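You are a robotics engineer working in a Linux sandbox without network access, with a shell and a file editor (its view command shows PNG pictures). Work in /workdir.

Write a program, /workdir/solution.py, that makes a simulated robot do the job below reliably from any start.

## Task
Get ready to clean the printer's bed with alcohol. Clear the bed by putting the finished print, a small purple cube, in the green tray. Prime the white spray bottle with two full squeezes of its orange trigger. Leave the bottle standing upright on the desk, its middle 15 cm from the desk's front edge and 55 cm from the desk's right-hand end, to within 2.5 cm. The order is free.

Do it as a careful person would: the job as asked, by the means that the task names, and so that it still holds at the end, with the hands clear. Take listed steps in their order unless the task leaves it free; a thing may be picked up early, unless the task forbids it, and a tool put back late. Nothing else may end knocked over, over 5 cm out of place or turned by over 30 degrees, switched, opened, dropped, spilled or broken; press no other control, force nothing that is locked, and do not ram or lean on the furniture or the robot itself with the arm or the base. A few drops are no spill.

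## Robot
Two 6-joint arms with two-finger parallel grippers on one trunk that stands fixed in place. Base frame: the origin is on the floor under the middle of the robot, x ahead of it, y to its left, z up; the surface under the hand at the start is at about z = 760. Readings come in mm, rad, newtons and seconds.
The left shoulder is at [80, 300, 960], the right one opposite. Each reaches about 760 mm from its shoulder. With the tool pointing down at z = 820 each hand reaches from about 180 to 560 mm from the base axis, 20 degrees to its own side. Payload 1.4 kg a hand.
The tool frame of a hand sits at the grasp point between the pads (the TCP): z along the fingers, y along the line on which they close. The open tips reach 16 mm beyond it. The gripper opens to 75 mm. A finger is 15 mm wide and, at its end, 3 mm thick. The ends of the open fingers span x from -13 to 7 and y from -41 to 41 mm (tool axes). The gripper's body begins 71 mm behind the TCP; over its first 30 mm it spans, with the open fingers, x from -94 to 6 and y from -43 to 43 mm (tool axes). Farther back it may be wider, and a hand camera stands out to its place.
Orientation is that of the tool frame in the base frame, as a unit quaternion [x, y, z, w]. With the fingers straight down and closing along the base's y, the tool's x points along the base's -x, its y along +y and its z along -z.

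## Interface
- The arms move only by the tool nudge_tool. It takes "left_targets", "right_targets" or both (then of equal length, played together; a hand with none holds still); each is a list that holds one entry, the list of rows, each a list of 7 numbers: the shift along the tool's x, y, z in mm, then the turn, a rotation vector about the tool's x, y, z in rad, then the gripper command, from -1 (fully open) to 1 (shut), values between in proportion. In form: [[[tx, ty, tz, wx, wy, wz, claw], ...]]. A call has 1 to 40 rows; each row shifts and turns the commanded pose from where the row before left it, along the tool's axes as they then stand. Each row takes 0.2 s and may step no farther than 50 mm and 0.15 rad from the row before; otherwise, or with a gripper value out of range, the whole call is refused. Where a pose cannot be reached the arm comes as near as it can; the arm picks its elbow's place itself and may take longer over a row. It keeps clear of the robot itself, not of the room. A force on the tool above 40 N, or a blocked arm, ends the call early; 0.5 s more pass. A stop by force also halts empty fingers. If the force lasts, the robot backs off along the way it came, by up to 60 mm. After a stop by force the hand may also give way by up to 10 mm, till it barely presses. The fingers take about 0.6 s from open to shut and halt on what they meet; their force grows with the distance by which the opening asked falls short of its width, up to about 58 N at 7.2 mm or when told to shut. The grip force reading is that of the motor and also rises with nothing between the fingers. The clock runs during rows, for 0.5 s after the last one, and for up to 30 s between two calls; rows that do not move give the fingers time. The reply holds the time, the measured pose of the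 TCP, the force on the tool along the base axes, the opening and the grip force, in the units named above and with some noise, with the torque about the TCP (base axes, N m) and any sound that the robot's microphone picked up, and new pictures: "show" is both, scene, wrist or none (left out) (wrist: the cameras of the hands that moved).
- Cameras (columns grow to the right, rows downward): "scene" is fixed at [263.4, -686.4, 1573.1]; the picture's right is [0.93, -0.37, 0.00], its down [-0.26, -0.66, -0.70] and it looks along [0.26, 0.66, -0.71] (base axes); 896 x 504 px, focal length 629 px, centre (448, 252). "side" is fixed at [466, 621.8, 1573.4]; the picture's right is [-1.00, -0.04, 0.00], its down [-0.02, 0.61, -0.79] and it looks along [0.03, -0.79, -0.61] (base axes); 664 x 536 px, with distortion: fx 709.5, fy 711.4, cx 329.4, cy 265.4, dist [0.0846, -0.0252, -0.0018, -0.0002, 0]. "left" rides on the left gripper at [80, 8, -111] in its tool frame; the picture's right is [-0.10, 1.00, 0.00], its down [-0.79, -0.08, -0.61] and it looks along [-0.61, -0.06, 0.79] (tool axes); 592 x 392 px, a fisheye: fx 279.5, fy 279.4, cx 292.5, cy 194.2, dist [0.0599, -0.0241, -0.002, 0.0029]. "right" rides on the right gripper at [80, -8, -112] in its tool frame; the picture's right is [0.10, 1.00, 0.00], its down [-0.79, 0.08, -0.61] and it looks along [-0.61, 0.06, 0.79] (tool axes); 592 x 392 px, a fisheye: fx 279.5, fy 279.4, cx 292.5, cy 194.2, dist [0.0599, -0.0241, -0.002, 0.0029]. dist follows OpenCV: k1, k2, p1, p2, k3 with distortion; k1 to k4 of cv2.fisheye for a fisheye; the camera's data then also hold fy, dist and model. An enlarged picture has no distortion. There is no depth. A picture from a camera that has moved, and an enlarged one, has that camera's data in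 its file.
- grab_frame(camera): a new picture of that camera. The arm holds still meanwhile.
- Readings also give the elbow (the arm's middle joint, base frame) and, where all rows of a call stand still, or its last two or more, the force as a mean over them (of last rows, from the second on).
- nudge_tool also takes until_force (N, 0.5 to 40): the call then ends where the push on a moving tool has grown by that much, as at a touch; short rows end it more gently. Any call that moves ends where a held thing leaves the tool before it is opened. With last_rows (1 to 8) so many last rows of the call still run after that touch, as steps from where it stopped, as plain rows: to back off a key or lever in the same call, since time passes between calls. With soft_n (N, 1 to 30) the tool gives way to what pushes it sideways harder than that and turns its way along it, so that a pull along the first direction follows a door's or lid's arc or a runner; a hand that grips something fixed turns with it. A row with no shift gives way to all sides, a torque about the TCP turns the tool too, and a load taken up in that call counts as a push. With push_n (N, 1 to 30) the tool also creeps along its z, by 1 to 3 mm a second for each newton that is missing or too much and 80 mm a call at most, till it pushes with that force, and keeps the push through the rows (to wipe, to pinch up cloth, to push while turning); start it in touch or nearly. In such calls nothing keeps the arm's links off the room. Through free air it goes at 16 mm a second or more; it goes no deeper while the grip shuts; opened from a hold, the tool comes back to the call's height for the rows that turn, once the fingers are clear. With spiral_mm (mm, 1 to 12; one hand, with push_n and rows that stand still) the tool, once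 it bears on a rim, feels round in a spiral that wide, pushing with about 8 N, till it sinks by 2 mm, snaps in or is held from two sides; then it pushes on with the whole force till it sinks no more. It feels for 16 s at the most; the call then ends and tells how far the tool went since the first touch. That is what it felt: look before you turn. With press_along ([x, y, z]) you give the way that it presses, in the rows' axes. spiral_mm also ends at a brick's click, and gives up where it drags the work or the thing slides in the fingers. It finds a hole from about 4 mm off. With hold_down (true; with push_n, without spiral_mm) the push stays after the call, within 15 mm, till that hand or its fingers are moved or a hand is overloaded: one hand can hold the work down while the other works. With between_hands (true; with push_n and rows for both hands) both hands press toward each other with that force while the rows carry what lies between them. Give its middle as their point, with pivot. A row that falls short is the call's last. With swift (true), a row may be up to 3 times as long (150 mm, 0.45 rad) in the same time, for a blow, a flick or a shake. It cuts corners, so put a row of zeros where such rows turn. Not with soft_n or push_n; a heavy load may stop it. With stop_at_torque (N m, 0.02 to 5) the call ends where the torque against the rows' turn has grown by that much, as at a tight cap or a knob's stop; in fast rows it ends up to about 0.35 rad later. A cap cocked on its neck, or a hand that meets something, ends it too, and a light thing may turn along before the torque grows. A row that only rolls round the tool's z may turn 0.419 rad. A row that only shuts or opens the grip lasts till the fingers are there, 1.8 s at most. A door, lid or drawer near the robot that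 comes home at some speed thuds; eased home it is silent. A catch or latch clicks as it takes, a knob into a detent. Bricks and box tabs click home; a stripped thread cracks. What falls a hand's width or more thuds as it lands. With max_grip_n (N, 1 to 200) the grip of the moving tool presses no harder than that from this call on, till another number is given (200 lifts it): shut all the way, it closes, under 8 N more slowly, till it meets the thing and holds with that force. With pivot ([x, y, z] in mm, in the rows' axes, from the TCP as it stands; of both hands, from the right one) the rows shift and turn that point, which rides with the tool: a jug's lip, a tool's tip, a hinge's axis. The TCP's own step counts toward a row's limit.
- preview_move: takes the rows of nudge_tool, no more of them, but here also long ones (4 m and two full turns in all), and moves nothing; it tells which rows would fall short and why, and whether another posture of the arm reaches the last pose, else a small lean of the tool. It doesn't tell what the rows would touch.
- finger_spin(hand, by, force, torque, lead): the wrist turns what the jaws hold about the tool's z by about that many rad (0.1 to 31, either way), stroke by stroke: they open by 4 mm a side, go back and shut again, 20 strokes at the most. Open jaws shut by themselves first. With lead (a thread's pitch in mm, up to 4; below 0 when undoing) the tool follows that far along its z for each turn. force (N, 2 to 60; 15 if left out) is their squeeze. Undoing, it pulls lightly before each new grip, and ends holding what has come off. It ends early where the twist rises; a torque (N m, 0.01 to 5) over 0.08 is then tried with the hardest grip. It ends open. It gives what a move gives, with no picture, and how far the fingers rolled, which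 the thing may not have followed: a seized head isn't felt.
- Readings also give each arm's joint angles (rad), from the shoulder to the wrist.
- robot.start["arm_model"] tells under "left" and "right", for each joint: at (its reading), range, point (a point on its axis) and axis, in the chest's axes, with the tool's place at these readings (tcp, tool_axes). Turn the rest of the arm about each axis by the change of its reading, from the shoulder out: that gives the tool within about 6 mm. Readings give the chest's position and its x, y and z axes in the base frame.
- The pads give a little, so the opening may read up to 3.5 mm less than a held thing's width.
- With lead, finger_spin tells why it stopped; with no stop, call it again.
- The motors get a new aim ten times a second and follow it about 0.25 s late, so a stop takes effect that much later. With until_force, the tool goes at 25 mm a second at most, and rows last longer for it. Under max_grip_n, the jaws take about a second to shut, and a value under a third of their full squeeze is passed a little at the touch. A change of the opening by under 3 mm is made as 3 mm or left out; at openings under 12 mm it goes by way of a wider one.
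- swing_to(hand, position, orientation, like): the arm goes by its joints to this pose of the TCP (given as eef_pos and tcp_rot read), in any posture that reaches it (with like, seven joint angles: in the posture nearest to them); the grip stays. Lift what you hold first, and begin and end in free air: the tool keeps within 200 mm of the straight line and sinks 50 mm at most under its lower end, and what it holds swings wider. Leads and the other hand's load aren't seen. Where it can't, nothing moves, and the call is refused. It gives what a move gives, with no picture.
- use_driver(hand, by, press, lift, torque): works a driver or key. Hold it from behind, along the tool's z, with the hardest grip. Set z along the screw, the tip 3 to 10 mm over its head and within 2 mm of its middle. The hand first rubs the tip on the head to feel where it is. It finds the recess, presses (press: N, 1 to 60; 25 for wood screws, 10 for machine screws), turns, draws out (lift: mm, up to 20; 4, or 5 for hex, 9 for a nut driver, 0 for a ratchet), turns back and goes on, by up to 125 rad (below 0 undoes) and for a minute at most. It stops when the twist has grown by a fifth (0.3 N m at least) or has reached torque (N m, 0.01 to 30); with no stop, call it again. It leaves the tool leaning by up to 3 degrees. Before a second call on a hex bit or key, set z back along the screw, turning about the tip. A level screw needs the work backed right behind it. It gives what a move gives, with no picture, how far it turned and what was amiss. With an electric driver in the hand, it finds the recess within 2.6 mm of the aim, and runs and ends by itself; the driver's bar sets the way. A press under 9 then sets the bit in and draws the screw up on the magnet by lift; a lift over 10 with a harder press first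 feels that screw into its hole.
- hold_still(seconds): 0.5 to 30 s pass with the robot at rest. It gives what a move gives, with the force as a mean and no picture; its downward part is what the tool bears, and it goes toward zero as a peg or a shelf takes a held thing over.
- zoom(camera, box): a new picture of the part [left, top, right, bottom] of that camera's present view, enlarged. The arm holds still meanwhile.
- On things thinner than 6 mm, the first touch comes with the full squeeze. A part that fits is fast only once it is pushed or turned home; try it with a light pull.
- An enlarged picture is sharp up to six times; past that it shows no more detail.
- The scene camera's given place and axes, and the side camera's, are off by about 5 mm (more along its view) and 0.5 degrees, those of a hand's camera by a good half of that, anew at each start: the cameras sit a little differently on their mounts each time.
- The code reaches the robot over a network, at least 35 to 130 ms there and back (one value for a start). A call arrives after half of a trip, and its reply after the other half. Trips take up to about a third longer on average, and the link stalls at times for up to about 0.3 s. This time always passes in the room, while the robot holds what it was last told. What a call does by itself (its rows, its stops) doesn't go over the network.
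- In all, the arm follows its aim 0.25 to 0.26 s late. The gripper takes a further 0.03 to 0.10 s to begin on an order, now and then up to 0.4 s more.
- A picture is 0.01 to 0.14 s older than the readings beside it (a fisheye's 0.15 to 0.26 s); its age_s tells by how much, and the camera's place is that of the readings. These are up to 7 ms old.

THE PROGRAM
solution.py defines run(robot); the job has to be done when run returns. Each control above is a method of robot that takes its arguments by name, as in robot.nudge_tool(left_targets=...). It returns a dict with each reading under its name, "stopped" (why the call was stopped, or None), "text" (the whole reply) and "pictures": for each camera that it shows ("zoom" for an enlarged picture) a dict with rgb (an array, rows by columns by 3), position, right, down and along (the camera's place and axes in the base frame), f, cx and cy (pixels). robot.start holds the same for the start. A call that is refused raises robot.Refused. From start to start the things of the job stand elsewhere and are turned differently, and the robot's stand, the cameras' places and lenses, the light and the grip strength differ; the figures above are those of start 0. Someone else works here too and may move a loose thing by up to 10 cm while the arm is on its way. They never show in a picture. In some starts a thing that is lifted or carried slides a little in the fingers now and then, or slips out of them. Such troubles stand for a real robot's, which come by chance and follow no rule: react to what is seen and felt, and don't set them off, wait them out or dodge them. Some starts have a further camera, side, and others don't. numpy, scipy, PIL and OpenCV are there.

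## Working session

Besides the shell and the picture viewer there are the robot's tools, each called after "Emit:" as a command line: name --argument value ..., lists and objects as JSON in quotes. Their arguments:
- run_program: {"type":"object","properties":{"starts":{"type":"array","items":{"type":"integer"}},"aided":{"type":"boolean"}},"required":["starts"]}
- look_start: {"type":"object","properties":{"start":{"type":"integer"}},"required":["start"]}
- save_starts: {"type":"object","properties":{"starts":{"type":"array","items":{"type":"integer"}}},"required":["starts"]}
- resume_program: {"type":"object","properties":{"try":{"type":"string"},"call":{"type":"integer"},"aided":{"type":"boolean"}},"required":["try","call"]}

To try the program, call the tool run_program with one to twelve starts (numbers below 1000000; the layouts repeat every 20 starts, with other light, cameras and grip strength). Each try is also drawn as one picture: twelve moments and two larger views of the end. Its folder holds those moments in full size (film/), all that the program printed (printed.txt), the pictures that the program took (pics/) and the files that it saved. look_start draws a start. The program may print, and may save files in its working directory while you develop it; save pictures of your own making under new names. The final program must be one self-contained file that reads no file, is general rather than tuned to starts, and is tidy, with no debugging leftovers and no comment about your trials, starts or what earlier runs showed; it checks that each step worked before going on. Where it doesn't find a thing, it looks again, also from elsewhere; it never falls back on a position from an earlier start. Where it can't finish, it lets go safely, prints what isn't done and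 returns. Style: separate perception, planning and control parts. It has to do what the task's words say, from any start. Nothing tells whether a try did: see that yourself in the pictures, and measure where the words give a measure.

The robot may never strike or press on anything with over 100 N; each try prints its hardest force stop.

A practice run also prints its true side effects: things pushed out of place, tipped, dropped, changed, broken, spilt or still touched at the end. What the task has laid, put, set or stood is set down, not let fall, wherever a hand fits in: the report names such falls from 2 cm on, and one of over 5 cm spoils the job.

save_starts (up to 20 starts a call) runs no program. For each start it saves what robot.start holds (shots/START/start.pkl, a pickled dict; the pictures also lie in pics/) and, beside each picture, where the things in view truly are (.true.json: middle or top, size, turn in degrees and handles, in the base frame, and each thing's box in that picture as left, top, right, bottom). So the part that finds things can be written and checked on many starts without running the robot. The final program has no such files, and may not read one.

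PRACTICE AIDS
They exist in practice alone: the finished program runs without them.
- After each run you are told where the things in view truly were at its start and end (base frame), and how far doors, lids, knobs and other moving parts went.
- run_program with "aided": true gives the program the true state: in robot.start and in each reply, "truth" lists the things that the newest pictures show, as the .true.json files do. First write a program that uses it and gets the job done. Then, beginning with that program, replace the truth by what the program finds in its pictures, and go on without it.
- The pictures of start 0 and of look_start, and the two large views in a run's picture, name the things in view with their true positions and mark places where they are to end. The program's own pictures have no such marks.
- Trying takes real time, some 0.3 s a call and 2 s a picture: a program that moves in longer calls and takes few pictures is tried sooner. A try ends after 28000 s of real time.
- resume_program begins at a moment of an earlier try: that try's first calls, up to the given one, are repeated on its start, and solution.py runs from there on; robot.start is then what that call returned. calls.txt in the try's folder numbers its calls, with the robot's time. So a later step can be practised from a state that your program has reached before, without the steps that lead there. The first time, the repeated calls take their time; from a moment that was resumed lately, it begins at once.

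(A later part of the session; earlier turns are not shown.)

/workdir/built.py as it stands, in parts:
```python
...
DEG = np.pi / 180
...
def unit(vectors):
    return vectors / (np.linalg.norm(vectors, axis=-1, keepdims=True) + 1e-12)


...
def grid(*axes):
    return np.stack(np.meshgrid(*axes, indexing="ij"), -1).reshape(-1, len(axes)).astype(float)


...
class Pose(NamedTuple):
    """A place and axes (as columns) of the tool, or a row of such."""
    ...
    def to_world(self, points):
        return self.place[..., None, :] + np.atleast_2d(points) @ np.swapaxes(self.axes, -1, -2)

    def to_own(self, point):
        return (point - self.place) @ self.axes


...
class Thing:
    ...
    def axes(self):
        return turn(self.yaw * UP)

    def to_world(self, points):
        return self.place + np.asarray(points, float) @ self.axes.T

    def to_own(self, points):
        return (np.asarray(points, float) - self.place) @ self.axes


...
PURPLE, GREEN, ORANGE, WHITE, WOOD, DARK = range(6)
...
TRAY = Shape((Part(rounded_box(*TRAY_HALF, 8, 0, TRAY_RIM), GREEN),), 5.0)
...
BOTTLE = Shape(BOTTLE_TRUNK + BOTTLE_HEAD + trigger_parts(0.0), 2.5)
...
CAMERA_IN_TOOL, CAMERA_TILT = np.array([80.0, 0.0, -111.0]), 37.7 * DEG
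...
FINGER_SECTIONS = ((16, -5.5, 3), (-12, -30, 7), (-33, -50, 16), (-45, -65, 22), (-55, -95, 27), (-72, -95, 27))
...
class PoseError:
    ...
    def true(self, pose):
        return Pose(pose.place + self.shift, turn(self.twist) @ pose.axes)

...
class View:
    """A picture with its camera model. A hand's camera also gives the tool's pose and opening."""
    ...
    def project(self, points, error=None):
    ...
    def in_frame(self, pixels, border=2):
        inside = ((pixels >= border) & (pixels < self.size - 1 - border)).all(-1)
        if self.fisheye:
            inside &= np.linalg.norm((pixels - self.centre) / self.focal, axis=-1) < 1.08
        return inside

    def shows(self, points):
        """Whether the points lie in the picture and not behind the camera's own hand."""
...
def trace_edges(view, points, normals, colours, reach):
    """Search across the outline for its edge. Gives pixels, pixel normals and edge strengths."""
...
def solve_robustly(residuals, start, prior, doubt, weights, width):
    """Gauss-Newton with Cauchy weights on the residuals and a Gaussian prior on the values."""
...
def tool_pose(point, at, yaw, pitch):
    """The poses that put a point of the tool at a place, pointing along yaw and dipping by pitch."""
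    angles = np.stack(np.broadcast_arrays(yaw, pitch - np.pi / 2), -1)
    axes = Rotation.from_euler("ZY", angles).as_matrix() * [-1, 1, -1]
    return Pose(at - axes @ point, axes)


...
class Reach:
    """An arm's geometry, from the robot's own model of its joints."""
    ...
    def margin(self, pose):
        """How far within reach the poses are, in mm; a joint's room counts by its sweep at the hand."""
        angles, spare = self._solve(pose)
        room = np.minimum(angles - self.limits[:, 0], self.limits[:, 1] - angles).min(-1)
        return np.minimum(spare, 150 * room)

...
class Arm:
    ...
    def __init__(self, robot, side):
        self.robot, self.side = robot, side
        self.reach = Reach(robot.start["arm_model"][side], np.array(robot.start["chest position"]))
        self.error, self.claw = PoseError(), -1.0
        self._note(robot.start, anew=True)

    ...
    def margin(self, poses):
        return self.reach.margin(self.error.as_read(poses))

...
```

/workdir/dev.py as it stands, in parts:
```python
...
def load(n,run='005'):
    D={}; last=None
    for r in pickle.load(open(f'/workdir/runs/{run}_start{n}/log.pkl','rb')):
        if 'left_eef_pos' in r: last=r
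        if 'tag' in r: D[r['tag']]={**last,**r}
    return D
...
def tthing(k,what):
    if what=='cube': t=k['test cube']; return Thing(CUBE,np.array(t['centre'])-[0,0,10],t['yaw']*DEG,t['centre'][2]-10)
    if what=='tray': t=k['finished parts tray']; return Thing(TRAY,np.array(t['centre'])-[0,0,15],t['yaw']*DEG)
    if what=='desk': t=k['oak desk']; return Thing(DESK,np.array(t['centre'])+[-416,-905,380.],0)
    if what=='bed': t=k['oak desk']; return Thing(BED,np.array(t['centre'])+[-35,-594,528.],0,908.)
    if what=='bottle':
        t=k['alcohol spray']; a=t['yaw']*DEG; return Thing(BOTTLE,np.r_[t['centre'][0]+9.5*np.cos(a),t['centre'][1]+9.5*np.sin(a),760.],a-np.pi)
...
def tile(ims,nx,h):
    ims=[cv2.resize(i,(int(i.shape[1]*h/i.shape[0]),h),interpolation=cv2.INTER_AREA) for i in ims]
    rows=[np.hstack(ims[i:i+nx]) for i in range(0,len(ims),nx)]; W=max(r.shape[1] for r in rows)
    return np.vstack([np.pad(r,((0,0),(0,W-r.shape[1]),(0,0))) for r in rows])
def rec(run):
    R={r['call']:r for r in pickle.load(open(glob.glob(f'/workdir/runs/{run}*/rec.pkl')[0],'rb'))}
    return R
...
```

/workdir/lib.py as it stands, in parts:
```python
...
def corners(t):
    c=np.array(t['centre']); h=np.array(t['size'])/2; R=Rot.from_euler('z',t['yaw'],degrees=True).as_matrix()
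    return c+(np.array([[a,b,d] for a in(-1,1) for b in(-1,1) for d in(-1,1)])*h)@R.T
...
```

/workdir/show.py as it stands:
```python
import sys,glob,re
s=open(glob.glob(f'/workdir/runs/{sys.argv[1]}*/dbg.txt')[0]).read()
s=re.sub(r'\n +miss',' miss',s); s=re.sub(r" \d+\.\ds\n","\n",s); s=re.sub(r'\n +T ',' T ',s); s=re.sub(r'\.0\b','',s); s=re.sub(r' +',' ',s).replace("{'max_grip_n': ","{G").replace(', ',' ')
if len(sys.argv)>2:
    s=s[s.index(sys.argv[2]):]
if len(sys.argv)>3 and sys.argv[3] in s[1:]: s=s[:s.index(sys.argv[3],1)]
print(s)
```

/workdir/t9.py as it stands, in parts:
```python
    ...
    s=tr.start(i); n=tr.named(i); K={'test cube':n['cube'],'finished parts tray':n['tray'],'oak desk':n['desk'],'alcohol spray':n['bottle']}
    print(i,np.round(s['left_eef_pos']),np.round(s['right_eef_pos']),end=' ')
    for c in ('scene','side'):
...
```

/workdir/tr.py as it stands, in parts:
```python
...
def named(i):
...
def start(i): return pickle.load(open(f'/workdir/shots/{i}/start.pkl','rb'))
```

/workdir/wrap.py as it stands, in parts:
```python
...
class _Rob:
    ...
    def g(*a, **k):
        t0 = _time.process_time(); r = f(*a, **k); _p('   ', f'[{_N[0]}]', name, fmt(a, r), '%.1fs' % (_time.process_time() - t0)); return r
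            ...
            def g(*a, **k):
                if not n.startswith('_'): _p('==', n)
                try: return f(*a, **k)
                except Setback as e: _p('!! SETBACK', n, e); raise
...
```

```bash
cd /workdir && python show.py 010 "== carry_bottle" | cut -c1-190 | head -130
```

```text
== carry_bottle
== reach_neck
 42 66.6 l n3 d(0 0 0) -> (328.2 270.6 1060.4) y0 p50 F(1 -1 0) w48 g0.1 {G200} 
 [42] plan_path (532 139 1006) c121 m91
 43 69.9 l n13 d(183 -168 -51) -> (535.2 138.8 1002.5) y-19 p46 F(-7 2 -2) w48 g0.1 miss (3 -0.4 -3.4) (0.1 0.3 0.1)
 [44] find_bottle bottle(682 79 760) y271 m0.84 err(0 -3 0) y1 E(1.7 2.1 0.3)-6
 [44] plan_neck_grasp (0 0 169) y1 p4
 [44] plan_path (594 77 912) c48 m73
 45 74.6 l n9 d(97 -52 -48) -> (592.8 76.9 918.1) y1 p2 F(-6 4 1) w48 g0 miss (-1.4 0.1 -0.1) (0.2 0.1 -0.1)
== close_in
 [46] track bottle(672 77 760) y270 m0.81 err(-10 -6 0) y0 E(3.7 1 0.5)-11
 47 76.4 l n1 d(-13 1 8) -> (582.3 75.4 919.7) y1 p4 F(6 -3 -4) w48 g0 miss (-1.5 0.8 -3) (0.3 0.7 -0.1)
 48 77.2 l n1 d(6 -3 -1) -> (585.1 74.3 927.1) y1 p2 F(-3 2 3) w48 g0.1 miss (1.3 -0.3 4.4) (-0.6 -0.7 0.3)
 49 78 l n1 d(-7 3 -15) -> (582.5 72.5 919.2) y1 p3 F(0 -0 2) w48 g0 miss (-1.3 -2.1 -3.5) (0.4 0.3 -0.5)
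 50 78.8 l n1 d(3 7 18) -> (582.3 77.7 920.2) y1 p4 F(3 -2 -3) w48 g0 miss (-1.5 3.1 -2.5) (0.2 0.6 0.5)
 [51] track bottle(673 80 760) y270 m0.83 err(-9 -2 0) y-0 E(3.8 0.8 0.4)-12
 52 81 l n3 d(46 -2 -3) -> (627.7 78.5 928.7) y1 p3 F(-7 3 1) w48 g0 miss (2.6 -0.5 4.9) (-0.3 -0.6 -0.2)
 53 81.8 l n1 d(-8 0 -13) -> (623.8 78.6 922) y1 p3 F(-0 0 1) w48 g0 miss (-1.3 -0.4 -1.8) (0.3 0.1 0.2)
 54 82.6 l n1 d(7 0 26) -> (624.9 79.2 922.3) y1 p4 F(1 -2 -3) w48 g0.1 miss (-0.2 0.2 -1.5) (-0.3 0.3 -0.2)
 [55] track bottle(673 79 760) y270 m0.78 err(-9 -3 -0) y-0 E(3.5 1.2 0.4)-11
 56 84.7 l n3 d(44 2 -15) -> (670.3 79.7 925.3) y1 p3 F(-9 4 2) w48 g0.1 miss (0.7 0.5 2) (0 -0.3 -0.4)
 57 85.6 l n1 d(-2 -4 -2) -> (670.3 77.4 924.3) y1 p3 F(-3 2 1) w48 g0 miss (0.7 -1.8 1) (-0.4 -0.3 0.1)
 58 86.5 l n1 d(-2 6 8) -> (668.7 80 919.9) y1 p3 F(-1 -0 -1) w48 g0 miss (-0.9 0.8 -3.4) (0.7 0.3 0.1)
 59 87.3 l n1 d(4 -3 12) -> (671.1 79.6 925.9) y1 p3 F(-2 1 -3) w48 g0.1 miss (1.5 0.4 2.6) (-0.2 -0 0.2)
 [60] find_bottle None E(3.5 1.2 0.4)-11
 [60] track bottle(672 78 760) y270 m0.67 err(-10 -4 0) y-0 E(3.6 1.3 0.4)-11
 61 90.4 l n1 d(-6 -2 -6) -> (668 78.2 923.8) y1 p3 F(6 -3 -1) w48 g0.1 miss (-1 0.1 0.3) (-0.1 0 0.2)
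 [62] find_bottle None E(3.6 1.3 0.4)-11
 [62] track bottle(671 75 760) y270 m0.65 err(-11 -7 -0) y-0 E(3.6 1.2 0.4)-11
 63 93.6 l n1 d(2 -4 -14) -> (668.8 75.5 926.1) y1 p3 F(-8 4 4) w48 g0.1 miss (0.9 0.3 3.1) (0 -0.3 0.1)
 64 94.5 l n1 d(-5 -1 -11) -> (666.8 74.9 918.5) y1 p3 F(3 -2 1) w48 g0 miss (-1.1 -0.3 -4.5) (-0.1 0.5 -0.4)
 65 95.4 l n1 d(5 0 31) -> (667.7 75.3 922.9) y1 p3 F(3 -1 -3) w48 g0.2 miss (-0.2 0.1 -0.1) (0.4 -0 0.3)
 [66] find_bottle None E(3.6 1.2 0.4)-11
 [66] track bottle(671 75 760) y271 m0.63 err(-11 -7 0) y2 E(3.6 1 0.4)-12
 67 99.7 l n4 d(0 0 0) -> (668.7 75 925.4) y1 p3 F(0 -0 1) w32.5 g34.3 {G40} T bottle [682 72 872] 89 tilt 0
 68 100.9 l n3 d(1 -0 20) -> (666.2 75.8 927.6) y1 p5 F(0 -0 -4) w32.5 g34.7 T bottle [680 73 873] 90 tilt 0 miss (-2.5 0.8 -17.8) (0.5 2.2 0.1)
 69 101.9 l n2 d(4 -1 21) -> (665.5 75.5 928.3) y1 p5 F(-2 1 -4) w32.5 g34 T bottle [678 73 873] 90 tilt 1 miss (-3.2 0.5 -17.1) (1.1 2.6 0)
 70 102.9 l n2 d(3 -1 17) -> (665.8 76.5 929.9) y1 p5 F(3 -2 -7) w32.5 g34.2 T bottle [678 74 873] 89 tilt 2 miss (-2.9 1.5 -15.5) (1.6 2.5 0)
 71 103.9 l n2 d(3 -2 16) -> (666.2 75.9 936.4) y1 p4 F(8 -4 -9) w32.5 g34.6 T bottle [680 73 879] 89 tilt 1 miss (-2.5 0.9 -9) (0.9 1.6 0)
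 72 106.7 l n11 d(-152 -26 -6) -> (517.3 47.8 935.7) y1 p1 F(5 -3 -6) w32.5 g34.6 T bottle [534 45 883] 89 tilt 5 miss (-0.9 2.6 -9.7) (1.3 -1.3 -0.6)
 73 107.5 l n1 d(4 -5 14) -> (517.3 45.8 948.4) y1 p2 F(-2 2 -8) w32.5 g35.1 T bottle [534 43 895] 89 tilt 4 miss (-0.9 0.6 3) (0.3 -0.8 -0.4)
 74 108.4 l n1 d(0 -0 -17) -> (518.8 43.9 946.4) y1 p3 F(-1 4 -7) w32.5 g35.1 T bottle [535 41 894] 90 tilt 3 miss (0.6 -1.3 1) (-0.2 0.2 0)
 75 109.2 l n1 d(1 -1 1) -> (519.3 43.5 944.3) y1 p3 F(-2 3 -3) w32.5 g34.5 T bottle [535 40 892] 90 tilt 3 miss (0.5 -0.4 0.9) (0 -0.2 -0)
 76 112.4 l n13 d(0 0 0) -> (526.6 38.2 925.2) y2 p1 F(-2 3 -1) w32.5 g34.7 {'push_n': 3} T bottle [543 34 873] 90 tilt 3
 77 114.2 l n5 d(0 0 0) -> (530.8 32.6 940.9) y2 p-2 F(0 1 -2) w47.6 g0 {G200} T bottle [552 35 873] 89 tilt 1
 [78] find_bottle bottle(540 39 760) y269 m0.84 err(-12 -6 -1) y0 E(4.2 -0.7 1)-9
== leave_neck
 79 118.1 l n5 d(-58 1 4) -> (477.6 31.3 956.4) y1 p-4 F(4 -3 -5) w47.6 g0 T bottle [549 36 872] 89 tilt 0 miss (1.7 1.4 15.5) (-2 -2.6 -0.6)
 [79] plan_path (408 31 947) (330 270 1060) c2 m10
 80 123 l n18 d(-26 238 188) -> (329.6 267.8 1067.6) y-1 p51 F(-3 2 -5) w47.6 g0.1 miss (-0.4 -2.2 -1.7) (-0 0.4 -0.2)
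== overview
 [80] plan_path (442 -235 993) (442 -234 992) c168 m2
 81 124.6 r n2 d(-1 -0 3) -> (442.6 -232.9 983) y-0 p88 F(6 1 1) w32.5 g0 miss (0.3 0.9 -1.1) (-0 0.1 -0)
 [82] find_tray tray(540 -306 760) y12 m0.95 err(6 0 0) y1 E(0.1 0.1 -0.2)7
 [82] find_bottle bottle(545 49 760) y271 m0.84 err(-4 3 0) y2 E(1.4 0.1 -0.2)-3
 [82] find_desk desk(385 -493 760) y1 m0.00 err(5 17 0) y1 E(1.4 0.1 -0.2)-3
 [82] fit tray(539 -308 760) y12 m0.93 err(5 -2 -0) y1 | bottle(548 48 760) y271 m0.77 err(-2 3 0) y2 | desk(386 -516 760) y1 m0.98 err(6 -6 0) y1 E(-0.3 0.2 -0.5)6
 GOAL miss seen (22.6 6.6) true (19.1 1)
== prime_bottle
== reach_neck
 83 130.3 l n3 d(0 0 0) -> (329.9 268.2 1068.3) y-1 p51 F(-0 -1 -2) w74.6 g0.1 {G200} 
 [83] plan_path (402 124 1006) c115 m85
 84 132.8 l n9 d(39 -161 -46) -> (401.9 125.6 1014.1) y-28 p44 F(-6 3 -4) w74.6 g0.1 miss (0.3 2 -1.2) (0.2 -0.1 0.2)
 [85] find_bottle bottle(549 45 760) y271 m0.83 err(0 -1 -0) y2 E(2.1 1.4 0.6)-8
 [85] plan_neck_grasp (15 0 169) y1 p4
 [85] plan_path (461 28 912) c48 m54
 86 137.8 l n9 d(113 -77 -51) -> (462.1 27.5 923.6) y0 p2 F(-3 6 2) w74.6 g0.1 miss (0.7 -0.6 3.8) (-0.2 -0.5 0)
== close_in
 87 138.7 l n1 d(-5 5 -13) -> (459.2 29.5 913.4) y1 p3 F(0 0 2) w74.6 g0.1 miss (-2.2 1.4 -6.4) (0.6 0.8 0.2)
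 88 139.5 l n1 d(8 -4 29) -> (464 25.8 927.3) y0 p2 F(1 -2 -5) w74.6 g0 miss (2.6 -2.3 7.5) (-0.5 -1 -0.3)
 89 140.8 l n1 d(-9 11 -29) -> (460.8 31.7 914.2) y1 p4 F(-0 1 4) w74.6 g0.1 miss (-0.6 3.6 -5.6) (0.5 1 0.5)
 90 141.6 l n1 d(2 -12 15) -> (461.9 26.2 923.6) y-0 p2 F(-1 3 0) w74.6 g0 miss (0.5 -1.9 3.8) (-0.3 -0.8 -0.4)
 [91] track bottle(537 40 760) y270 m0.88 err(-12 -5 0) y1 E(4.5 0.1 0.8)-9
 92 143.4 l n1 d(-16 3 2) -> (447.6 25 922.2) y1 p4 F(3 -2 -4) w74.6 g0.1 miss (-1.3 1.3 0.6) (-0.1 0.1 0.4)
 [93] track bottle(537 41 760) y269 m0.82 err(-12 -5 0) y0 E(4.4 0.1 0.8)-10
 94 145.6 l n3 d(45 -2 -6) -> (488 24.3 921.6) y0 p4 F(-3 2 0) w74.6 g0.1 miss (-0.4 -0.4 -0.6) (-0.1 0.1 -0)
 [95] track bottle(538 42 760) y270 m0.91 err(-11 -4 -0) y1 E(4.3 0.4 0.7)-9
 96 147.8 l n3 d(47 3 -0) -> (535.4 26 921.6) y0 p4 F(-6 4 1) w74.6 g0.1 miss (0.4 -0.6 0.2) (-0.2 0.1 -0)
 [97] track bottle(538 41 760) y270 m0.84 err(-11 -5 -0) y1 E(4.1 0.7 0.7)-9
 98 150.2 l n3 d(0 -0 0) -> (535.4 25.8 920.5) y0 p4 F(-3 2 2) w62.8 g1.5 {G200} 
 99 152.8 l n6 d(-2 7 11) -> (534.4 34 918.4) y0 p4 F(-1 -0 0) w45 g49.3 {G200} stopped in row 6 (left hand): the held thing left the tool; the commanded pose is now the measured one heard: 
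 100 154.2 l n4 d(0 0 0) -> (534.4 34 918.4) y0 p4 F(-1 1 -0) w45 g49.8 {G200} 
 102 156.9 l n6 d(0 -9 -10) -> (534.7 24.2 915.2) y-0 p4 F(-3 2 1) w62.9 g0 {G200} T trig -0 T bottle [550 33 872] 93 tilt 0
 103 158.3 l n3 d(0 0 0) -> (534.9 25.1 912.4) y0 p5 F(-3 1 1) w74.9 g0 {G200} 
 105 160.5 l n3 d(-0 0 -0) -> (535 25.1 911.9) y0 p5 F(-2 1 1) w62.9 g0.1 {G200} 
 106 162.4 l n6 d(-0 9 10) -> (534.2 28.9 912) y-0 p4 F(0 -0 1) w46 g6.8 {G200} stopped in row 6 (left hand): the held thing left the tool; the commanded pose is now the measured one heard: 
 107 164.1 l n4 d(0 0 0) -> (534.2 29.8 912.2) y-0 p4 F(1 -2 0) w41.7 g56.5 {G200} T trig 20 T bottle [549 31 872] 94 tilt 0
 109 166.7 l n6 d(0 -9 -10) -> (534.6 22.7 906.9) y0 p5 F(-3 3 1) w62.7 g0.1 {G200} T trig -0
 110 168.2 l n3 d(0 0 0) -> (534.9 22.3 907.2) y-0 p5 F(-3 3 1) w74.7 g0.1 {G200} 
== leave_neck
 112 170.6 l n5 d(-57 1 10) -> (478.9 22.8 905.5) y-0 p5 F(4 -2 -2) w74.7 g0.1 miss (-1 1.5 -1.7) (-0.2 0.2 -0.1)
 [112] plan_path (404 146 978) (330 270 1060) c18 m69
 113 175.4 l n18 d(-107 250 179) -> (329.1 269.9 1071) y-0 p49 F(0 -2 -2) w74.7 g0.1 miss (-0.9 -0.1 2.1) (-0.3 -0.6 0.3)
== overview
 [113] plan_path (441 -235 990) (440 -236 992) c165 m5
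 114 177 r n2 d(-6 -4 4) -> (439.9 -236 984.1) y0 p89 F(6 2 2) w32.5 g0.1 miss (-0.3 0.2 -1.9) (-0.2 0.7 -0)
 [115] find_tray tray(538 -308 760) y12 m1.00 err(4 -2 -0) y1 E(-0.1 0.2 -0.7)8
 [115] find_bottle bottle(547 42 760) y275 m0.86 err(-1 2 0) y1 E(1.4 0.3 -0.9)-2
 [115] find_desk desk(379 -498 760) y0 m0.00 err(-1 12 0) y0 E(1.4 0.3 -0.9)-2
 [115] fit tray(537 -310 760) y11 m0.98 err(3 -4 -0) y-0 | bottle(550 41 760) y275 m0.79 err(2 0 0) y1 | desk(381 -516 760) y0 m0.98 err(1 -6 0) y0 E(-0.4 0.2 -1.4)6
 GOAL miss seen (22.5 2) true (18.7 -4)
```

```bash
cd /workdir && cat > t16.py <<'E'
from dev import *
ims=[]
for n,h in ((0,'left'),(4,'left'),(7,'left'),(4,'right')):
    S=pickle.load(open(f'shots/{n}/start.pkl','rb'))
    v=View(S['pictures'][h],Pose(np.array(S[h+'_eef_pos']),Rotation.from_quat(S[h+'_tcp_rot']).as_matrix()),S[h+'_gripper_width'])
    print(v.tool.to_own(v.origin).round(1), (v.tool.axes.T@v.axes).T.round(3).tolist(), v.focal, v.centre)
    k=3
    im=cv2.resize((255*(v.rgb/255)**0.6)[...,::-1].astype(np.uint8),None,fx=k,fy=k,interpolation=cv2.INTER_CUBIC)
    for side in(-1,1):
        for z,e,t in FINGER_SECTIONS:
            for x in (6.5,e):
                for y in(0,t):
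                    u=v.project(v.tool.to_world([x,side*(v.opening/2+y),z]))[0]
                    cv2.circle(im,tuple(np.rint((u+.5)*k-.5).astype(int)),2,(0,255,255) if y else (255,255,0),-1)
    ims.append(im[::-1,::-1][0:800,250:1550])
cv2.imwrite('pics/a.png',tile(ims,2,560))
print(S['arm_model']['left']['range'])
E
python t16.py
```

```text
[  80.2    8.3 -111. ] [[-0.098, 0.995, -0.0], [-0.787, -0.078, -0.612], [-0.609, -0.06, 0.791]] [279.5 279.4] [292.  193.7]
[  79.3    8.  -111. ] [[-0.1, 0.995, 0.0], [-0.786, -0.078, -0.613], [-0.61, -0.061, 0.79]] [279.5 279.4] [292.  193.7]
[  79.5    7.3 -110.8] [[-0.097, 0.995, -0.0], [-0.787, -0.077, -0.612], [-0.609, -0.059, 0.791]] [279.5 279.4] [292.  193.7]
[  79.5   -7.2 -111.5] [[0.097, 0.995, -0.002], [-0.787, 0.076, -0.612], [-0.609, 0.061, 0.791]] [279.5 279.4] [292.  193.7]
[[-2.58309, 3.01942], [-1.53589, 2.05949], [0.0, 0.0], [0.03491, 3.05433], [-1.53589, 1.53589], [0.03491, 3.10669], [-2.05949, 2.05949]]
```

View /workdir/pics/a.png

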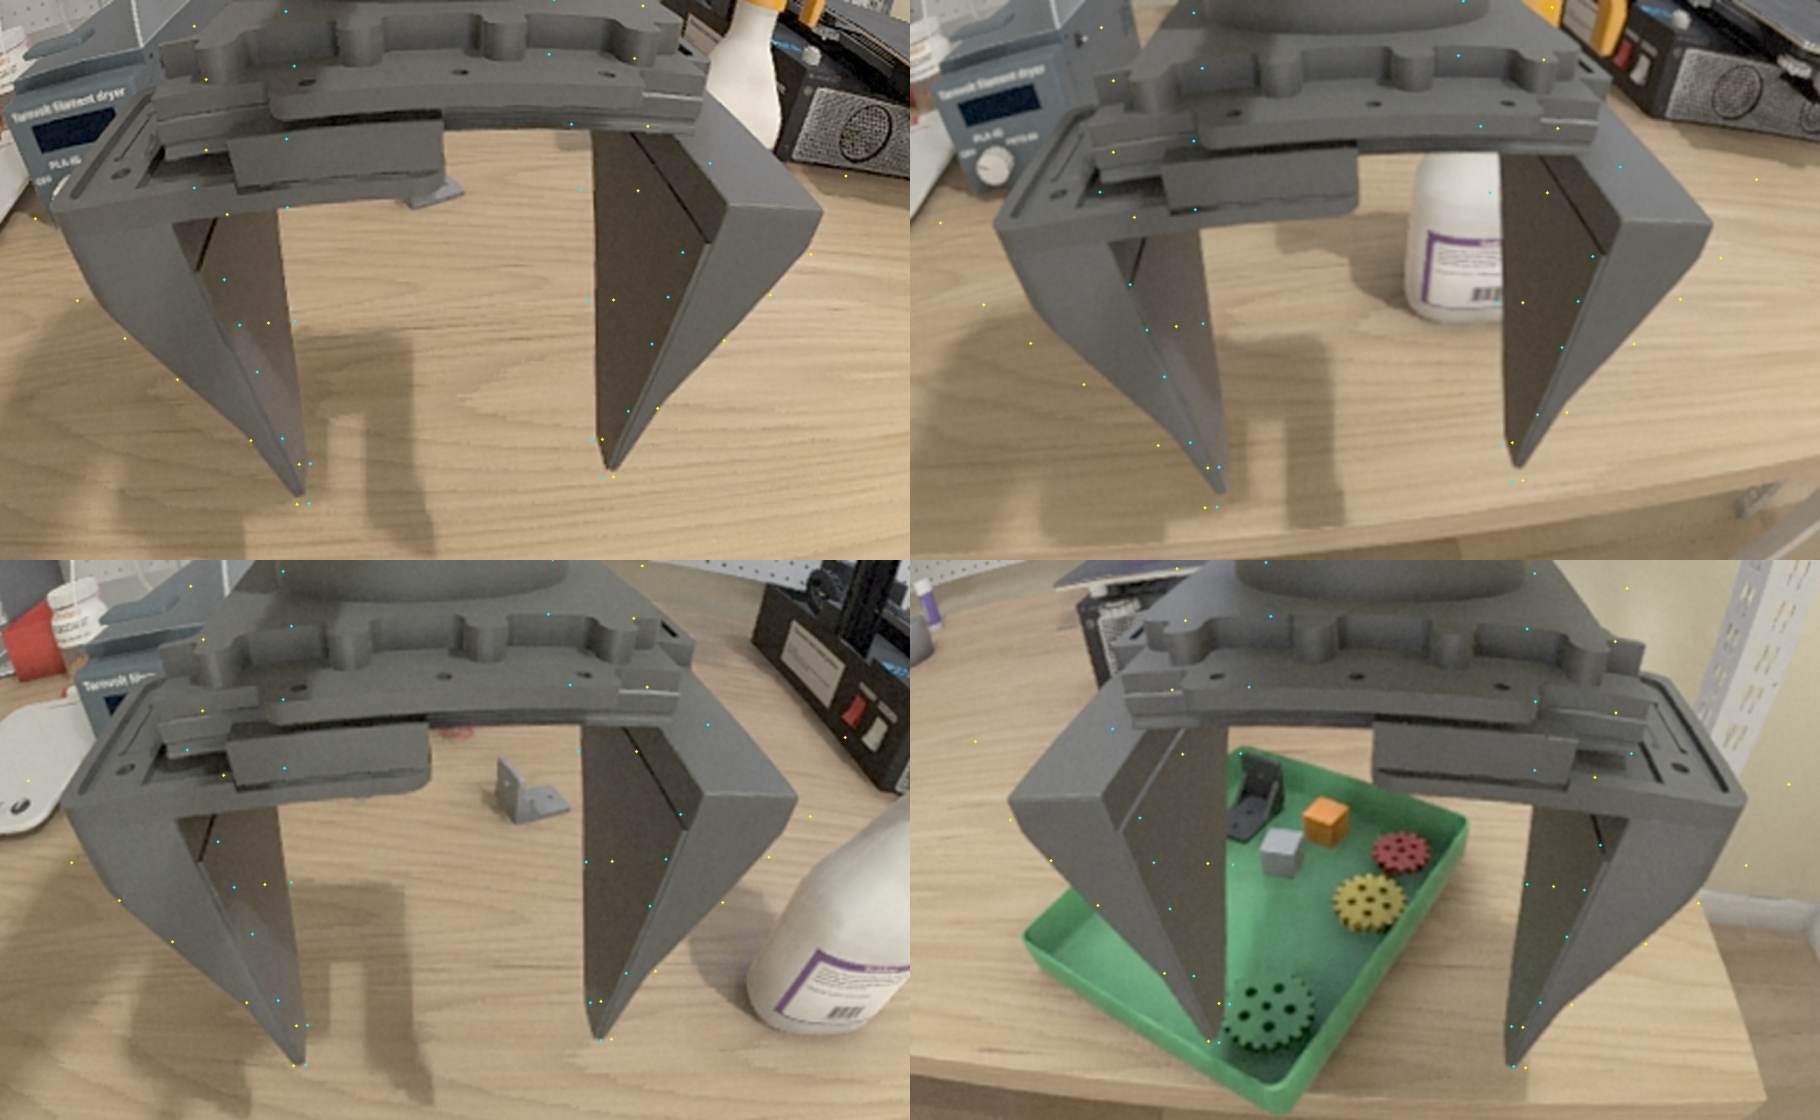

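```bash
cd /workdir && cat > t17.py <<'E'
from dev import *
V=[]
for n in list(range(20))+list(range(100,120)):
    S=pickle.load(open(f'shots/{n}/start.pkl','rb'))
    for h in('left','right'):
        v=View(S['pictures'][h],Pose(np.array(S[h+'_eef_pos']),Rotation.from_quat(S[h+'_tcp_rot']).as_matrix()),S[h+'_gripper_width'])
        v.tag=(n,h); V.append(v)
own=np.array([v.tool.to_own(v.origin) for v in V]); print('given mount',own[::2].mean(0),own[::2].std(0),own[1::2].mean(0))
zs=np.arange(12,-45,-4.)
inner=np.c_[np.interp(zs,[-45,-33,-12,16],[-61,-50,-30,-5.5]),0*zs,zs][zs>-26]
outer=np.c_[6.5+0*zs,np.interp(zs,[-45,-33,-12,16],[20,14,6.5,2]),zs]
def edges(op):
    P=np.vstack([inner,outer]); N=np.vstack([np.tile([0,-1.,0],(len(inner),1)),np.tile([0,1.,0],(len(outer),1))])
    P=P+[0,op/2,0]
    return np.vstack([P,P*[1,-1,1]]),np.vstack([N,N*[1,-1,1]])
def cal(v):
    P,N=edges(v.opening); s=np.zeros(3)
    for reach in(16,10,5,3):
        w=v.tool.to_world(P-s)
        tang=np.gradient(P,axis=0); k=len(inner); m=len(P)//2
        for a in(k,m,m+k): tang[a-1]=tang[a-2]; tang[a]=tang[a+1]
        nn=unit(np.cross(tang,P-s-v.tool.to_own(v.eye))); nn*=np.sign((nn*N).sum(1))[:,None]
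        f,ac,st=trace_edges(v,w,nn@v.tool.axes.T,np.full(len(P),DARK),reach)
        res=lambda s:((v.project(v.tool.to_world(P-s))-f)*ac).sum(1)
        wt=np.clip(st/0.3-0.3,0,1)
        s=solve_robustly(res,s,np.zeros(3),np.full(3,4.),wt,max(0.6,reach/5))
    r=res(s); dy=(((v.project(v.tool.to_world(P-s+N))-f)*ac).sum(1)-r)
    return s,-r/dy,wt,r
for it in range(6):
    R=[cal(v) for v in V]; S=np.array([r[0] for r in R]); D=np.array([np.where(r[2]>.5,r[1],np.nan) for r in R])
    m=len(D[0])//2; d=np.nanmedian(np.vstack([D[:,:m],D[:,m:]]),0)
    print(it,'mean',S[::2].mean(0).round(2),S[1::2].mean(0).round(2),'std',S.std(0).round(2),'rms px',np.median([np.median(np.abs(r[3])) for r in R]).round(2))
    inner[:,1]-=d[:len(inner)]; outer[:,1]+=d[len(inner):]
    mu=S.mean(0)*[1,0,1]; inner-=mu; outer-=mu
np.set_printoptions(precision=2,suppress=True,linewidth=200)
print(inner.T); print(outer.T)
print('asym',np.nanmedian(D[::2],0),np.nanmedian(D[1::2],0))
A=np.array([[-.61,0,.79],[.79,0,.61],[0,1,0]]); print('along,up,side std',(S@A.T).std(0))
print('match',np.sort([ (r[2]*(np.abs(r[3])<1.2)).mean() for r in R])[:20])
print([(v.tag,s.round(1)) for v,s in zip(V,S) if v.tag[0] in(0,4)])
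E
python t17.py
```

```text
given mount [  80.04717681    7.73163388 -110.93106713] [0.50092606 0.580998   0.16861897] [  79.86641962   -7.89201994 -111.48216302]
0 mean [-1.53  0.    0.66] [-1.24  0.09  0.79] std [2.17 1.82 2.51] rms px 0.56
1 mean [-0.14 -0.   -0.12] [0.17 0.11 0.05] std [2.21 1.83 2.67] rms px 0.17
2 mean [-0.17 -0.   -0.07] [0.14 0.11 0.1 ] std [2.21 1.83 2.67] rms px 0.17
3 mean [-0.17 -0.01 -0.06] [0.14 0.11 0.11] std [2.21 1.83 2.67] rms px 0.17
4 mean [-0.17 -0.01 -0.05] [0.14 0.11 0.11] std [2.21 1.83 2.67] rms px 0.17
5 mean [-0.17 -0.01 -0.06] [0.14 0.11 0.11] std [2.21 1.83 2.67] rms px 0.17
[[ -7.58 -11.08 -14.58 -18.08 -21.58 -25.08 -28.58 -32.39 -36.2  -40.  ]
 [ -0.1   -0.11  -0.13  -0.05   0.16   0.36   0.59   0.87   1.18   1.47]
 [ 11.21   7.21   3.21  -0.79  -4.79  -8.79 -12.79 -16.79 -20.79 -24.79]]
[[  7.92   7.92   7.92   7.92   7.92   7.92   7.92   7.92   7.92   7.92   7.92   7.92   7.92   7.92   7.92]
 [  1.91   2.74   3.47   4.17   4.89   5.59   6.34   7.69   9.37  11.05  12.72  14.39  16.08  17.75  19.43]
 [ 11.21   7.21   3.21  -0.79  -4.79  -8.79 -12.79 -16.79 -20.79 -24.79 -28.79 -32.79 -36.79 -40.79 -44.79]]
asym [ 0.19  0.14  0.14  0.15  0.16  0.08  0.09  0.1   0.12  0.13  0.08  0.07  0.04  0.07  0.09  0.11  0.11  0.09  0.1   0.1   0.09  0.12  0.14  0.16  0.13 -0.11 -0.12 -0.14 -0.11 -0.11 -0.09 -0.1  -0.11
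 -0.13 -0.14 -0.08 -0.11 -0.08 -0.09 -0.09 -0.1  -0.1  -0.08 -0.11 -0.07 -0.1  -0.1  -0.11 -0.14 -0.12] [-0.   -0.01 -0.   -0.03 -0.04  0.01  0.01 -0.01 -0.01 -0.04 -0.06 -0.06 -0.01 -0.04 -0.07 -0.07 -0.06 -0.02 -0.04 -0.02 -0.01 -0.    0.05  0.03  0.06  0.06  0.07  0.04  0.03  0.04  0.02 -0.01  0.03
  0.01  0.04  0.06  0.08  0.09  0.08  0.07  0.05  0.04 -0.01  0.   -0.03 -0.   -0.02 -0.05 -0.06 -0.09]
along,up,side std [2.94 1.8  1.83]
match [0.75 0.79 0.82 0.87 0.88 0.88 0.89 0.9  0.9  0.9  0.9  0.91 0.92 0.92 0.92 0.92 0.93 0.93 0.93 0.94]
[((0, 'left'), array([-0.6, -0. ,  3.1])), ((0, 'right'), array([ 0.3,  2.1, -3.1])), ((4, 'left'), array([ 4.6,  1.8, -2.5])), ((4, 'right'), array([ 0.9, -1.5, -3.1]))]
```

```bash
cd /workdir && cat tr.py && cat > t18.py <<'E'
import json,glob,numpy as np
for n in range(20):
    T={}
    for f in glob.glob(f'shots/{n}/pics/*.true.json')+glob.glob(f'shots/{n+100}/pics/*.true.json'):
        d=json.load(open(f)); d=d if isinstance(d,list) else d.get('things',d)
        for t in d:
            if 'centre' in t: T[(t['name'],tuple(np.round(np.array(t['centre'])/20)))]=t
    desk=[t for t in T.values() if t['name']=='oak desk'][0]; b=[t for t in T.values() if t['name']=='alcohol spray'][0]
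    c=np.array(desk['centre'][:2])+[-416,-905]; g=c+[150,550]; p=np.array(b['centre'][:2])
    out=[]
    for t in T.values():
        if t is desk or t['name'] in('alcohol spray','oak desk') or 'size' not in t: continue
        q=np.array(t['centre']); s=np.array(t['size'])
        if q[2]-s[2]/2>800 or q[2]+s[2]/2<760: continue
        a=np.radians(t['yaw']); R=np.array([[np.cos(a),-np.sin(a)],[np.sin(a),np.cos(a)]])
        P=(np.linspace(p,g,30)-q[:2])@R; d=np.linalg.norm(np.maximum(np.abs(P)-s[:2]/2,0),axis=1)
        if d.min()<110: out.append(f"{t['name'][:16]} d{d.min():.0f}/{d[-1]:.0f} h{q[2]+s[2]/2-760:.0f}")
    print(n,p,g,sorted(set(out)))
E
python t18.py
```

```text
import json,pickle,numpy as np,glob
def truth(i):
    out={}
    L=[]
    for c in ['scene','side','left','right']:
        try: t=json.load(open(f'/workdir/shots/{i}/pics/000_{c}.true.json'))['things']
        except: continue
        for x in t:
            if not any(y['name']==x['name'] and y['centre']==x['centre'] for y in L): L.append(x)
    return L
def named(i):
    L=truth(i); o={}
    for x in L:
        n=x['name']
        if n=='test cube' and x['centre'][2]>850: o['cube']=x
        if n=='finished parts tray': o['tray']=x
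        if n=='alcohol spray': o['bottle']=x
        if n=='alcohol spray trigger': o['trig']=x
        if n=='oak desk': o['desk']=x
    return o
def start(i): return pickle.load(open(f'/workdir/shots/{i}/start.pkl','rb'))
0 [682.  73.] [530.  40.] []
1 [669.  33.] [530. -10.] ['finished parts t d95/112 h30', 'printed gear d109/122 h10']
2 [599. 258.] [530.  40.] ['printed bracket d86/275 h36']
3 [436. 212.] [530.  90.] []
4 [570. 206.] [580.  40.] []
5 [467. 160.] [530.  40.] []
6 [512. 232.] [530.  40.] []
7 [486.  87.] [480. -10.] ['finished parts t d81/81 h30', 'printed gear d99/99 h10']
8 [616.  56.] [530.  40.] ['finished parts t d94/94 h30', 'printed gear d100/100 h10']
9 [626. 137.] [580. -10.] []
10 [435. 102.] [480.  40.] ['finished parts t d96/96 h30']
11 [508. 152.] [480.  40.] ['finished parts t d80/80 h30', 'printed gear d87/87 h10']
12 [628. 121.] [530.  40.] []
13 [636. 131.] [530.  40.] []
14 [588. 188.] [530.  90.] []
15 [584. 196.] [580.  40.] []
16 [602. 191.] [480.  40.] ['printed bracket d82/275 h36']
17 [616.  39.] [530. -10.] ['finished parts t d62/62 h30', 'printed gear d96/96 h10']
18 [474. 104.] [530.  40.] ['finished parts t d102/102 h30']
19 [631. 126.] [480.  40.] ['finished parts t d108/108 h30']
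```

```bash
cd /workdir && python show.py 011 "== carry_bottle" "== prime" | cut -c1-230 | sed -n '91,135p' | grep -v "find_\|track"
```

```text
 201 297.6 l n2 d(1 -0 17) -> (528.2 222.7 932) y-9 p1 F(1 -1 -6) w48.6 g0.1 T bottle [537 218 873] 77 tilt 0 miss (0.3 0.4 -1.2) sag (-6 -4 -2 -9 -2 -3)
 203 300.9 l n2 d(1 -3 0) -> (528.5 221.8 932.4) y-9 p3 F(-1 1 -5) w48.6 g0.1 T bottle [538 218 873] 76 tilt 1 miss (-1.6 0.7 -2.5) sag (-6 -6 -8 -6 -5 3)
 204 301.9 l n2 d(2 -1 3) -> (529.2 220.3 933.1) y-9 p3 F(-0 1 -4) w48.3 g0 T bottle [539 217 873] 76 tilt 1 miss (-0.9 -0.8 -1.8) sag (-3 -6 -10 -9 -9 3)
 206 305.9 l n3 d(0 0 0) -> (530.4 219.3 935.5) y-10 p3 F(-0 1 1) w32.6 g36 {G40} T bottle [539 215 873] 75 tilt 2
 207 307.3 l n4 d(1 -0 20) -> (525.7 219 936.9) y-10 p6 F(0 0 -5) w32.6 g35.8 T bottle [531 215 874] 75 tilt 5 miss (-4.7 -0.3 -18.6) sag (-2 -21 -14 -44 2 -1)
 208 308.5 l n3 d(6 1 21) -> (525.4 219.7 939.5) y-10 p6 F(1 0 -6) w32.6 g35.9 T bottle [530 215 875] 75 tilt 5 miss (-5 0.4 -16) sag (-2 -28 -23 -83 2 -2)
 209 309.7 l n3 d(5 -1 16) -> (526.4 219.6 943.7) y-10 p5 F(-2 0 -8) w32.6 g35.8 T bottle [531 215 879] 75 tilt 5 miss (-4 0.3 -11.8) sag (-2 -27 -29 -125 2 -2)
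 210 311.9 l n3 d(3 -1 12) -> (532 219.1 961.5) y-10 p1 F(-0 0 -0) w31.6 g35.7 stopped in row 3 (left hand): the arm was blocked; the commanded pose is now the measured one T bottle [547 213 874] 63 tilt 10
!! SETBACK carry_bottle the left arm was stopped in row 3 (left hand): the arm was blocked; the commanded pose is now the measured one
== carry_bottle
== reach_neck
 211 313.1 l n2 d(0 0 0) -> (531.2 218.5 960.2) y-10 p1 F(0 -0 -0) w47.6 g0.2 {G200} T bottle [547 214 874] 64 tilt 9
 [211] plan_path (461 218 937) (373 246 1006) c-29 m44
 212 317 l n14 d(-100 20 142) -> (373.1 246.3 1027.5) y-9 p44 F(-5 -1 -4) w47.6 g0.1 T bottle [530 222 872] 64 tilt 0 miss (-0.3 -0.1 -1.4) sag (2 8 -19 17 -2 5)
 [213] plan_neck_grasp (0 0 169) y-26 p4
 [213] plan_path (467 268 912) c48 m13
 214 321.7 l n9 d(132 -2 -57) -> (470.5 267.6 926.1) y-26 p1 F(-2 -1 4) w47.6 g0 miss (3.5 -0.1 0.7) sag (6 2 -7 14 -11 2)
== close_in
 215 322.7 l n2 d(-7 -0 4) -> (466.3 266.7 924) y-26 p1 F(4 1 -5) w47.6 g0 miss (-0.7 -1 -1.4) sag (7 -1 -8 15 -6 1)
 217 326 l n2 d(4 0 9) -> (467.3 269.1 933.4) y-26 p1 F(-1 -1 -7) w47.6 g0 miss (0.3 1.4 2) sag (-0 1 -6 17 0 7)
!! SETBACK close_in a thing is no longer where it was
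!! SETBACK reach_neck a thing is no longer where it was
!! SETBACK carry_bottle a thing is no longer where it was
== carry_bottle
== reach_neck
 218 327 l n2 d(0 0 0) -> (467.6 268.8 933.9) y-26 p1 F(-0 1 -3) w47.6 g0 {G200} 
 [218] plan_path (383 252 1006) c48 m26
 219 329.4 l n9 d(-40 -39 106) -> (382 252.9 1023.9) y-8 p44 F(-2 2 -3) w47.6 g0 miss (-1.3 0.6 -1.2) sag (2 0 -1 2 -1 -4)
 [220] plan_neck_grasp (0 0 169) y-26 p4
 [220] plan_path (467 266 912) c48 m10
 221 333.7 l n10 d(118 -11 -57) -> (466.8 266.6 926.8) y-26 p0 F(-4 -1 4) w47.6 g0 miss (-0.6 0.4 2.9) sag (1 14 -3 -6 -2 -4)
== close_in
 222 334.7 l n2 d(1 0 -3) -> (468.2 267 921.9) y-26 p1 F(-2 -1 5) w47.6 g0.1 miss (0.8 0.8 -2) sag (-1 5 1 -5 3 -4)
 224 337.5 l n2 d(-0 -2 15) -> (469 266.5 933.9) y-25 p1 F(2 2 -6) w47.6 g0 miss (1.6 0.3 2.9) sag (-0 4 4 8 -3 5)
!! SETBACK close_in a thing is no longer where it was
```

```bash
cd /workdir
cat > t19.py <<'E'
from dev import *
import tr
S=tr.start(0); rc=Reach(S['arm_model']['right'],np.array(S['chest position']))
v0=View(S['pictures']['right'],Pose(np.array(S['right_eef_pos']),Rotation.from_quat(S['right_tcp_rot']).as_matrix()),75.)
o=v0.tool.to_own(v0.origin); A=v0.tool.axes.T@v0.axes
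import copy
def at(p,op):
    v=copy.copy(v0); v.tool=p; v.origin=p.to_world(o)[0]; v.axes=p.axes@A; v.pivot=p.place; v.opening=op; return v
L=[]
for n in range(20):
    k=tr.named(n); K={'oak desk':k['desk'],'alcohol spray':k['bottle'],'finished parts tray':k['tray']}
    L.append((tthing(K,'desk'),tthing(K,'bottle'),tthing(K,'tray')))
bp=np.vstack([p.corners[::6] for p in BOTTLE.parts]); tp=TRAY.parts[0].corners[::2]
dp=np.vstack([grid([0],np.arange(0,700,50),[0]),grid(np.arange(0,300,25),[0],[0])])
out=[]
for dx,dy,h,pi,yw in grid((-150,-110,-70,-30),(260,320,380),(300,340,380,420),(65,72,80),(0,15)):
    ms=[];sc=[]
    for d,b,t in L[:20:2]+[L[1],L[3]]:
        p=tool_pose(CAMERA_IN_TOOL,d.place+[dx,dy,h],yw*DEG,pi*DEG); ms.append(rc.margin(p))
        if ms[-1]<20: break
        v=at(p,0.); g=replace(b,place=d.to_world([150,550,0]))
        def f(P):
            return (v.shows(P)&v.in_frame(v.project(P),18)).mean()
        sc.append([f(d.to_world(dp[:14])),f(d.to_world(dp[14:])),f(g.to_world(bp)),f(b.to_world(bp)),f(t.to_world(tp))])
    if min(ms)>=20: out.append((np.mean(sc,0).sum()+np.min(sc,0).sum(),dx,dy,h,pi,yw,min(ms),*np.mean(sc,0),*np.min(sc,0)))
np.set_printoptions(precision=2,suppress=True,linewidth=200)
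print(np.array(sorted(out)[::-1][:14]))
E
time python t19.py
```

```text
[[   9.66 -150.    320.    380.     72.      0.     22.81    1.      1.      1.      1.      0.91    1.      1.      1.      1.      0.75]
 [   9.63 -150.    260.    380.     72.      0.     26.42    1.      1.      1.      0.99    0.96    1.      1.      1.      0.93    0.75]
 [   9.63 -150.    320.    340.     72.      0.     48.08    1.      1.      1.      1.      0.92    1.      1.      1.      0.96    0.75]
 [   9.58 -150.    380.    340.     72.      0.     40.07    1.      1.      1.      0.98    0.98    1.      1.      1.      0.87    0.75]
 [   9.42 -150.    260.    340.     72.      0.     49.65    1.      1.      1.      0.98    0.9     1.      1.      1.      0.8     0.75]
 [   9.29 -150.    320.    300.     72.      0.     71.97    1.      1.      1.      0.96    0.82    1.      1.      1.      0.76    0.75]
 [   9.27 -150.    380.    300.     72.      0.     64.62    1.      1.      0.98    0.92    0.96    1.      1.      0.98    0.67    0.75]
 [   9.09 -110.    320.    340.     80.      0.     26.89    1.      1.      1.      0.93    0.79    1.      1.      1.      0.62    0.75]
 [   8.98 -150.    260.    300.     72.      0.     72.97    1.      1.      1.      0.93    0.81    1.      1.      1.      0.49    0.75]
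 [   8.87 -150.    260.    340.     80.      0.     38.53    1.      1.      1.      0.94    0.74    1.      1.      1.      0.69    0.5 ]
 [   8.85 -150.    320.    300.     65.      0.     80.64    0.64    1.      1.      0.99    0.9     0.64    1.      1.      0.93    0.75]
 [   8.82 -110.    260.    340.     80.      0.     31.3     1.      1.      1.      0.9     0.79    1.      1.      1.      0.38    0.75]
 [   8.79 -150.    320.    340.     80.      0.     35.34    1.      1.      0.96    0.88    0.79    1.      1.      0.96    0.44    0.75]
 [   8.74 -110.    320.    300.     80.      0.     52.08    1.      1.      1.      0.83    0.79    1.      1.      1.      0.36    0.75]]
real	0m14.455s
user	0m14.267s
sys	0m0.196s
```

```bash
cd /workdir && python - <<'E'
from dev import *
R=rec('011'); k=0
for n,r in R.items():
    if 'out of reach' in r['text'] and k<3: k+=1; print(n,[l for l in r['text'].split('\n') if 'reach' in l],r['stopped'])
print([k for k in R[210] if k not in('known','truth','text')]); print(R[210]['text'][:900])
E
cat runs/011*/report* 2>/dev/null | head -30; ls runs/011*
```

```text
5 ['right hand out of reach, approached as far as the arm can: row 6 (row 6: joint 4 at its end (1 is at the shoulder); short by 8.0 mm and 0.0 rad)'] None
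30 ['right hand out of reach, approached as far as the arm can: row 4 (row 4: joint 3 at its end (1 is at the shoulder); short by 14.0 mm and 0.0 rad)'] None
31 ['right hand out of reach, approached as far as the arm can: row 1 (row 1: joint 3 at its end (1 is at the shoulder); short by 10.0 mm and 0.0 rad)'] None
['stopped', 't', 'left_eef_pos', 'left_tcp_rot', 'left_wrist_force', 'left_torque', 'left_gripper_width', 'left_gripper_force', 'left_joint angles', 'left_elbow', 'right_eef_pos', 'right_tcp_rot', 'right_wrist_force', 'right_torque', 'right_gripper_width', 'right_gripper_force', 'right_joint angles', 'right_elbow', "left joints allow a turn about the tool's z of", 'chest position', 'chest axes', 'stops so far', 'stopped in row 3 (left hand)', 'pictures', 'call', 'name']
t: 311.9
left_eef_pos: [532.0, 219.1, 961.5]
left_tcp_rot: [0.047, 0.712, -0.073, 0.697]
left_wrist_force: [-0.5, 0.5, -0.1]
left_torque: [0.0, -0.04, 0.02]
left_gripper_width: 31.6
left_gripper_force: 35.7
left_joint angles: [0.166, 0.274, 0.0, 2.482, -1.169, 1.566, 0.038]
left_elbow: [150.0, 284.9, 1214.0]
right_eef_pos: [472.7, -230.4, 992.7]
right_tcp_rot: [-0.013, 0.998, -0.011, 0.06]
right_wrist_force: [0.2, -0.4, -0.4]
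right_torque: [0.01, 0.0, 0.02]
right_gripper_width: 32.0
right_gripper_force: 0.1
right_joint angles: [0.168, 0.719, 0.0, 0.778, 1.527, 1.611, 0.14]
right_elbow: [251.0, -268.0, 1159.0]
left joints allow a turn about the tool's z of: [2.094, -1.92]
chest position: [-0.1, -0.1, 960.1]
chest axes: [[1.0, 0.0, 0.0], [0.0, 1.0, 0.0], [0.0, 0.0, 1.0]]
stops so far: 4, the hardest at 40 N
stopped in row 3 (left hand): the arm was blocked; the commanded pose is now the me
calls.txt
dbg.txt
film
film.png
jl.pkl
pics
printed.txt
rec.pkl
solution.py
```

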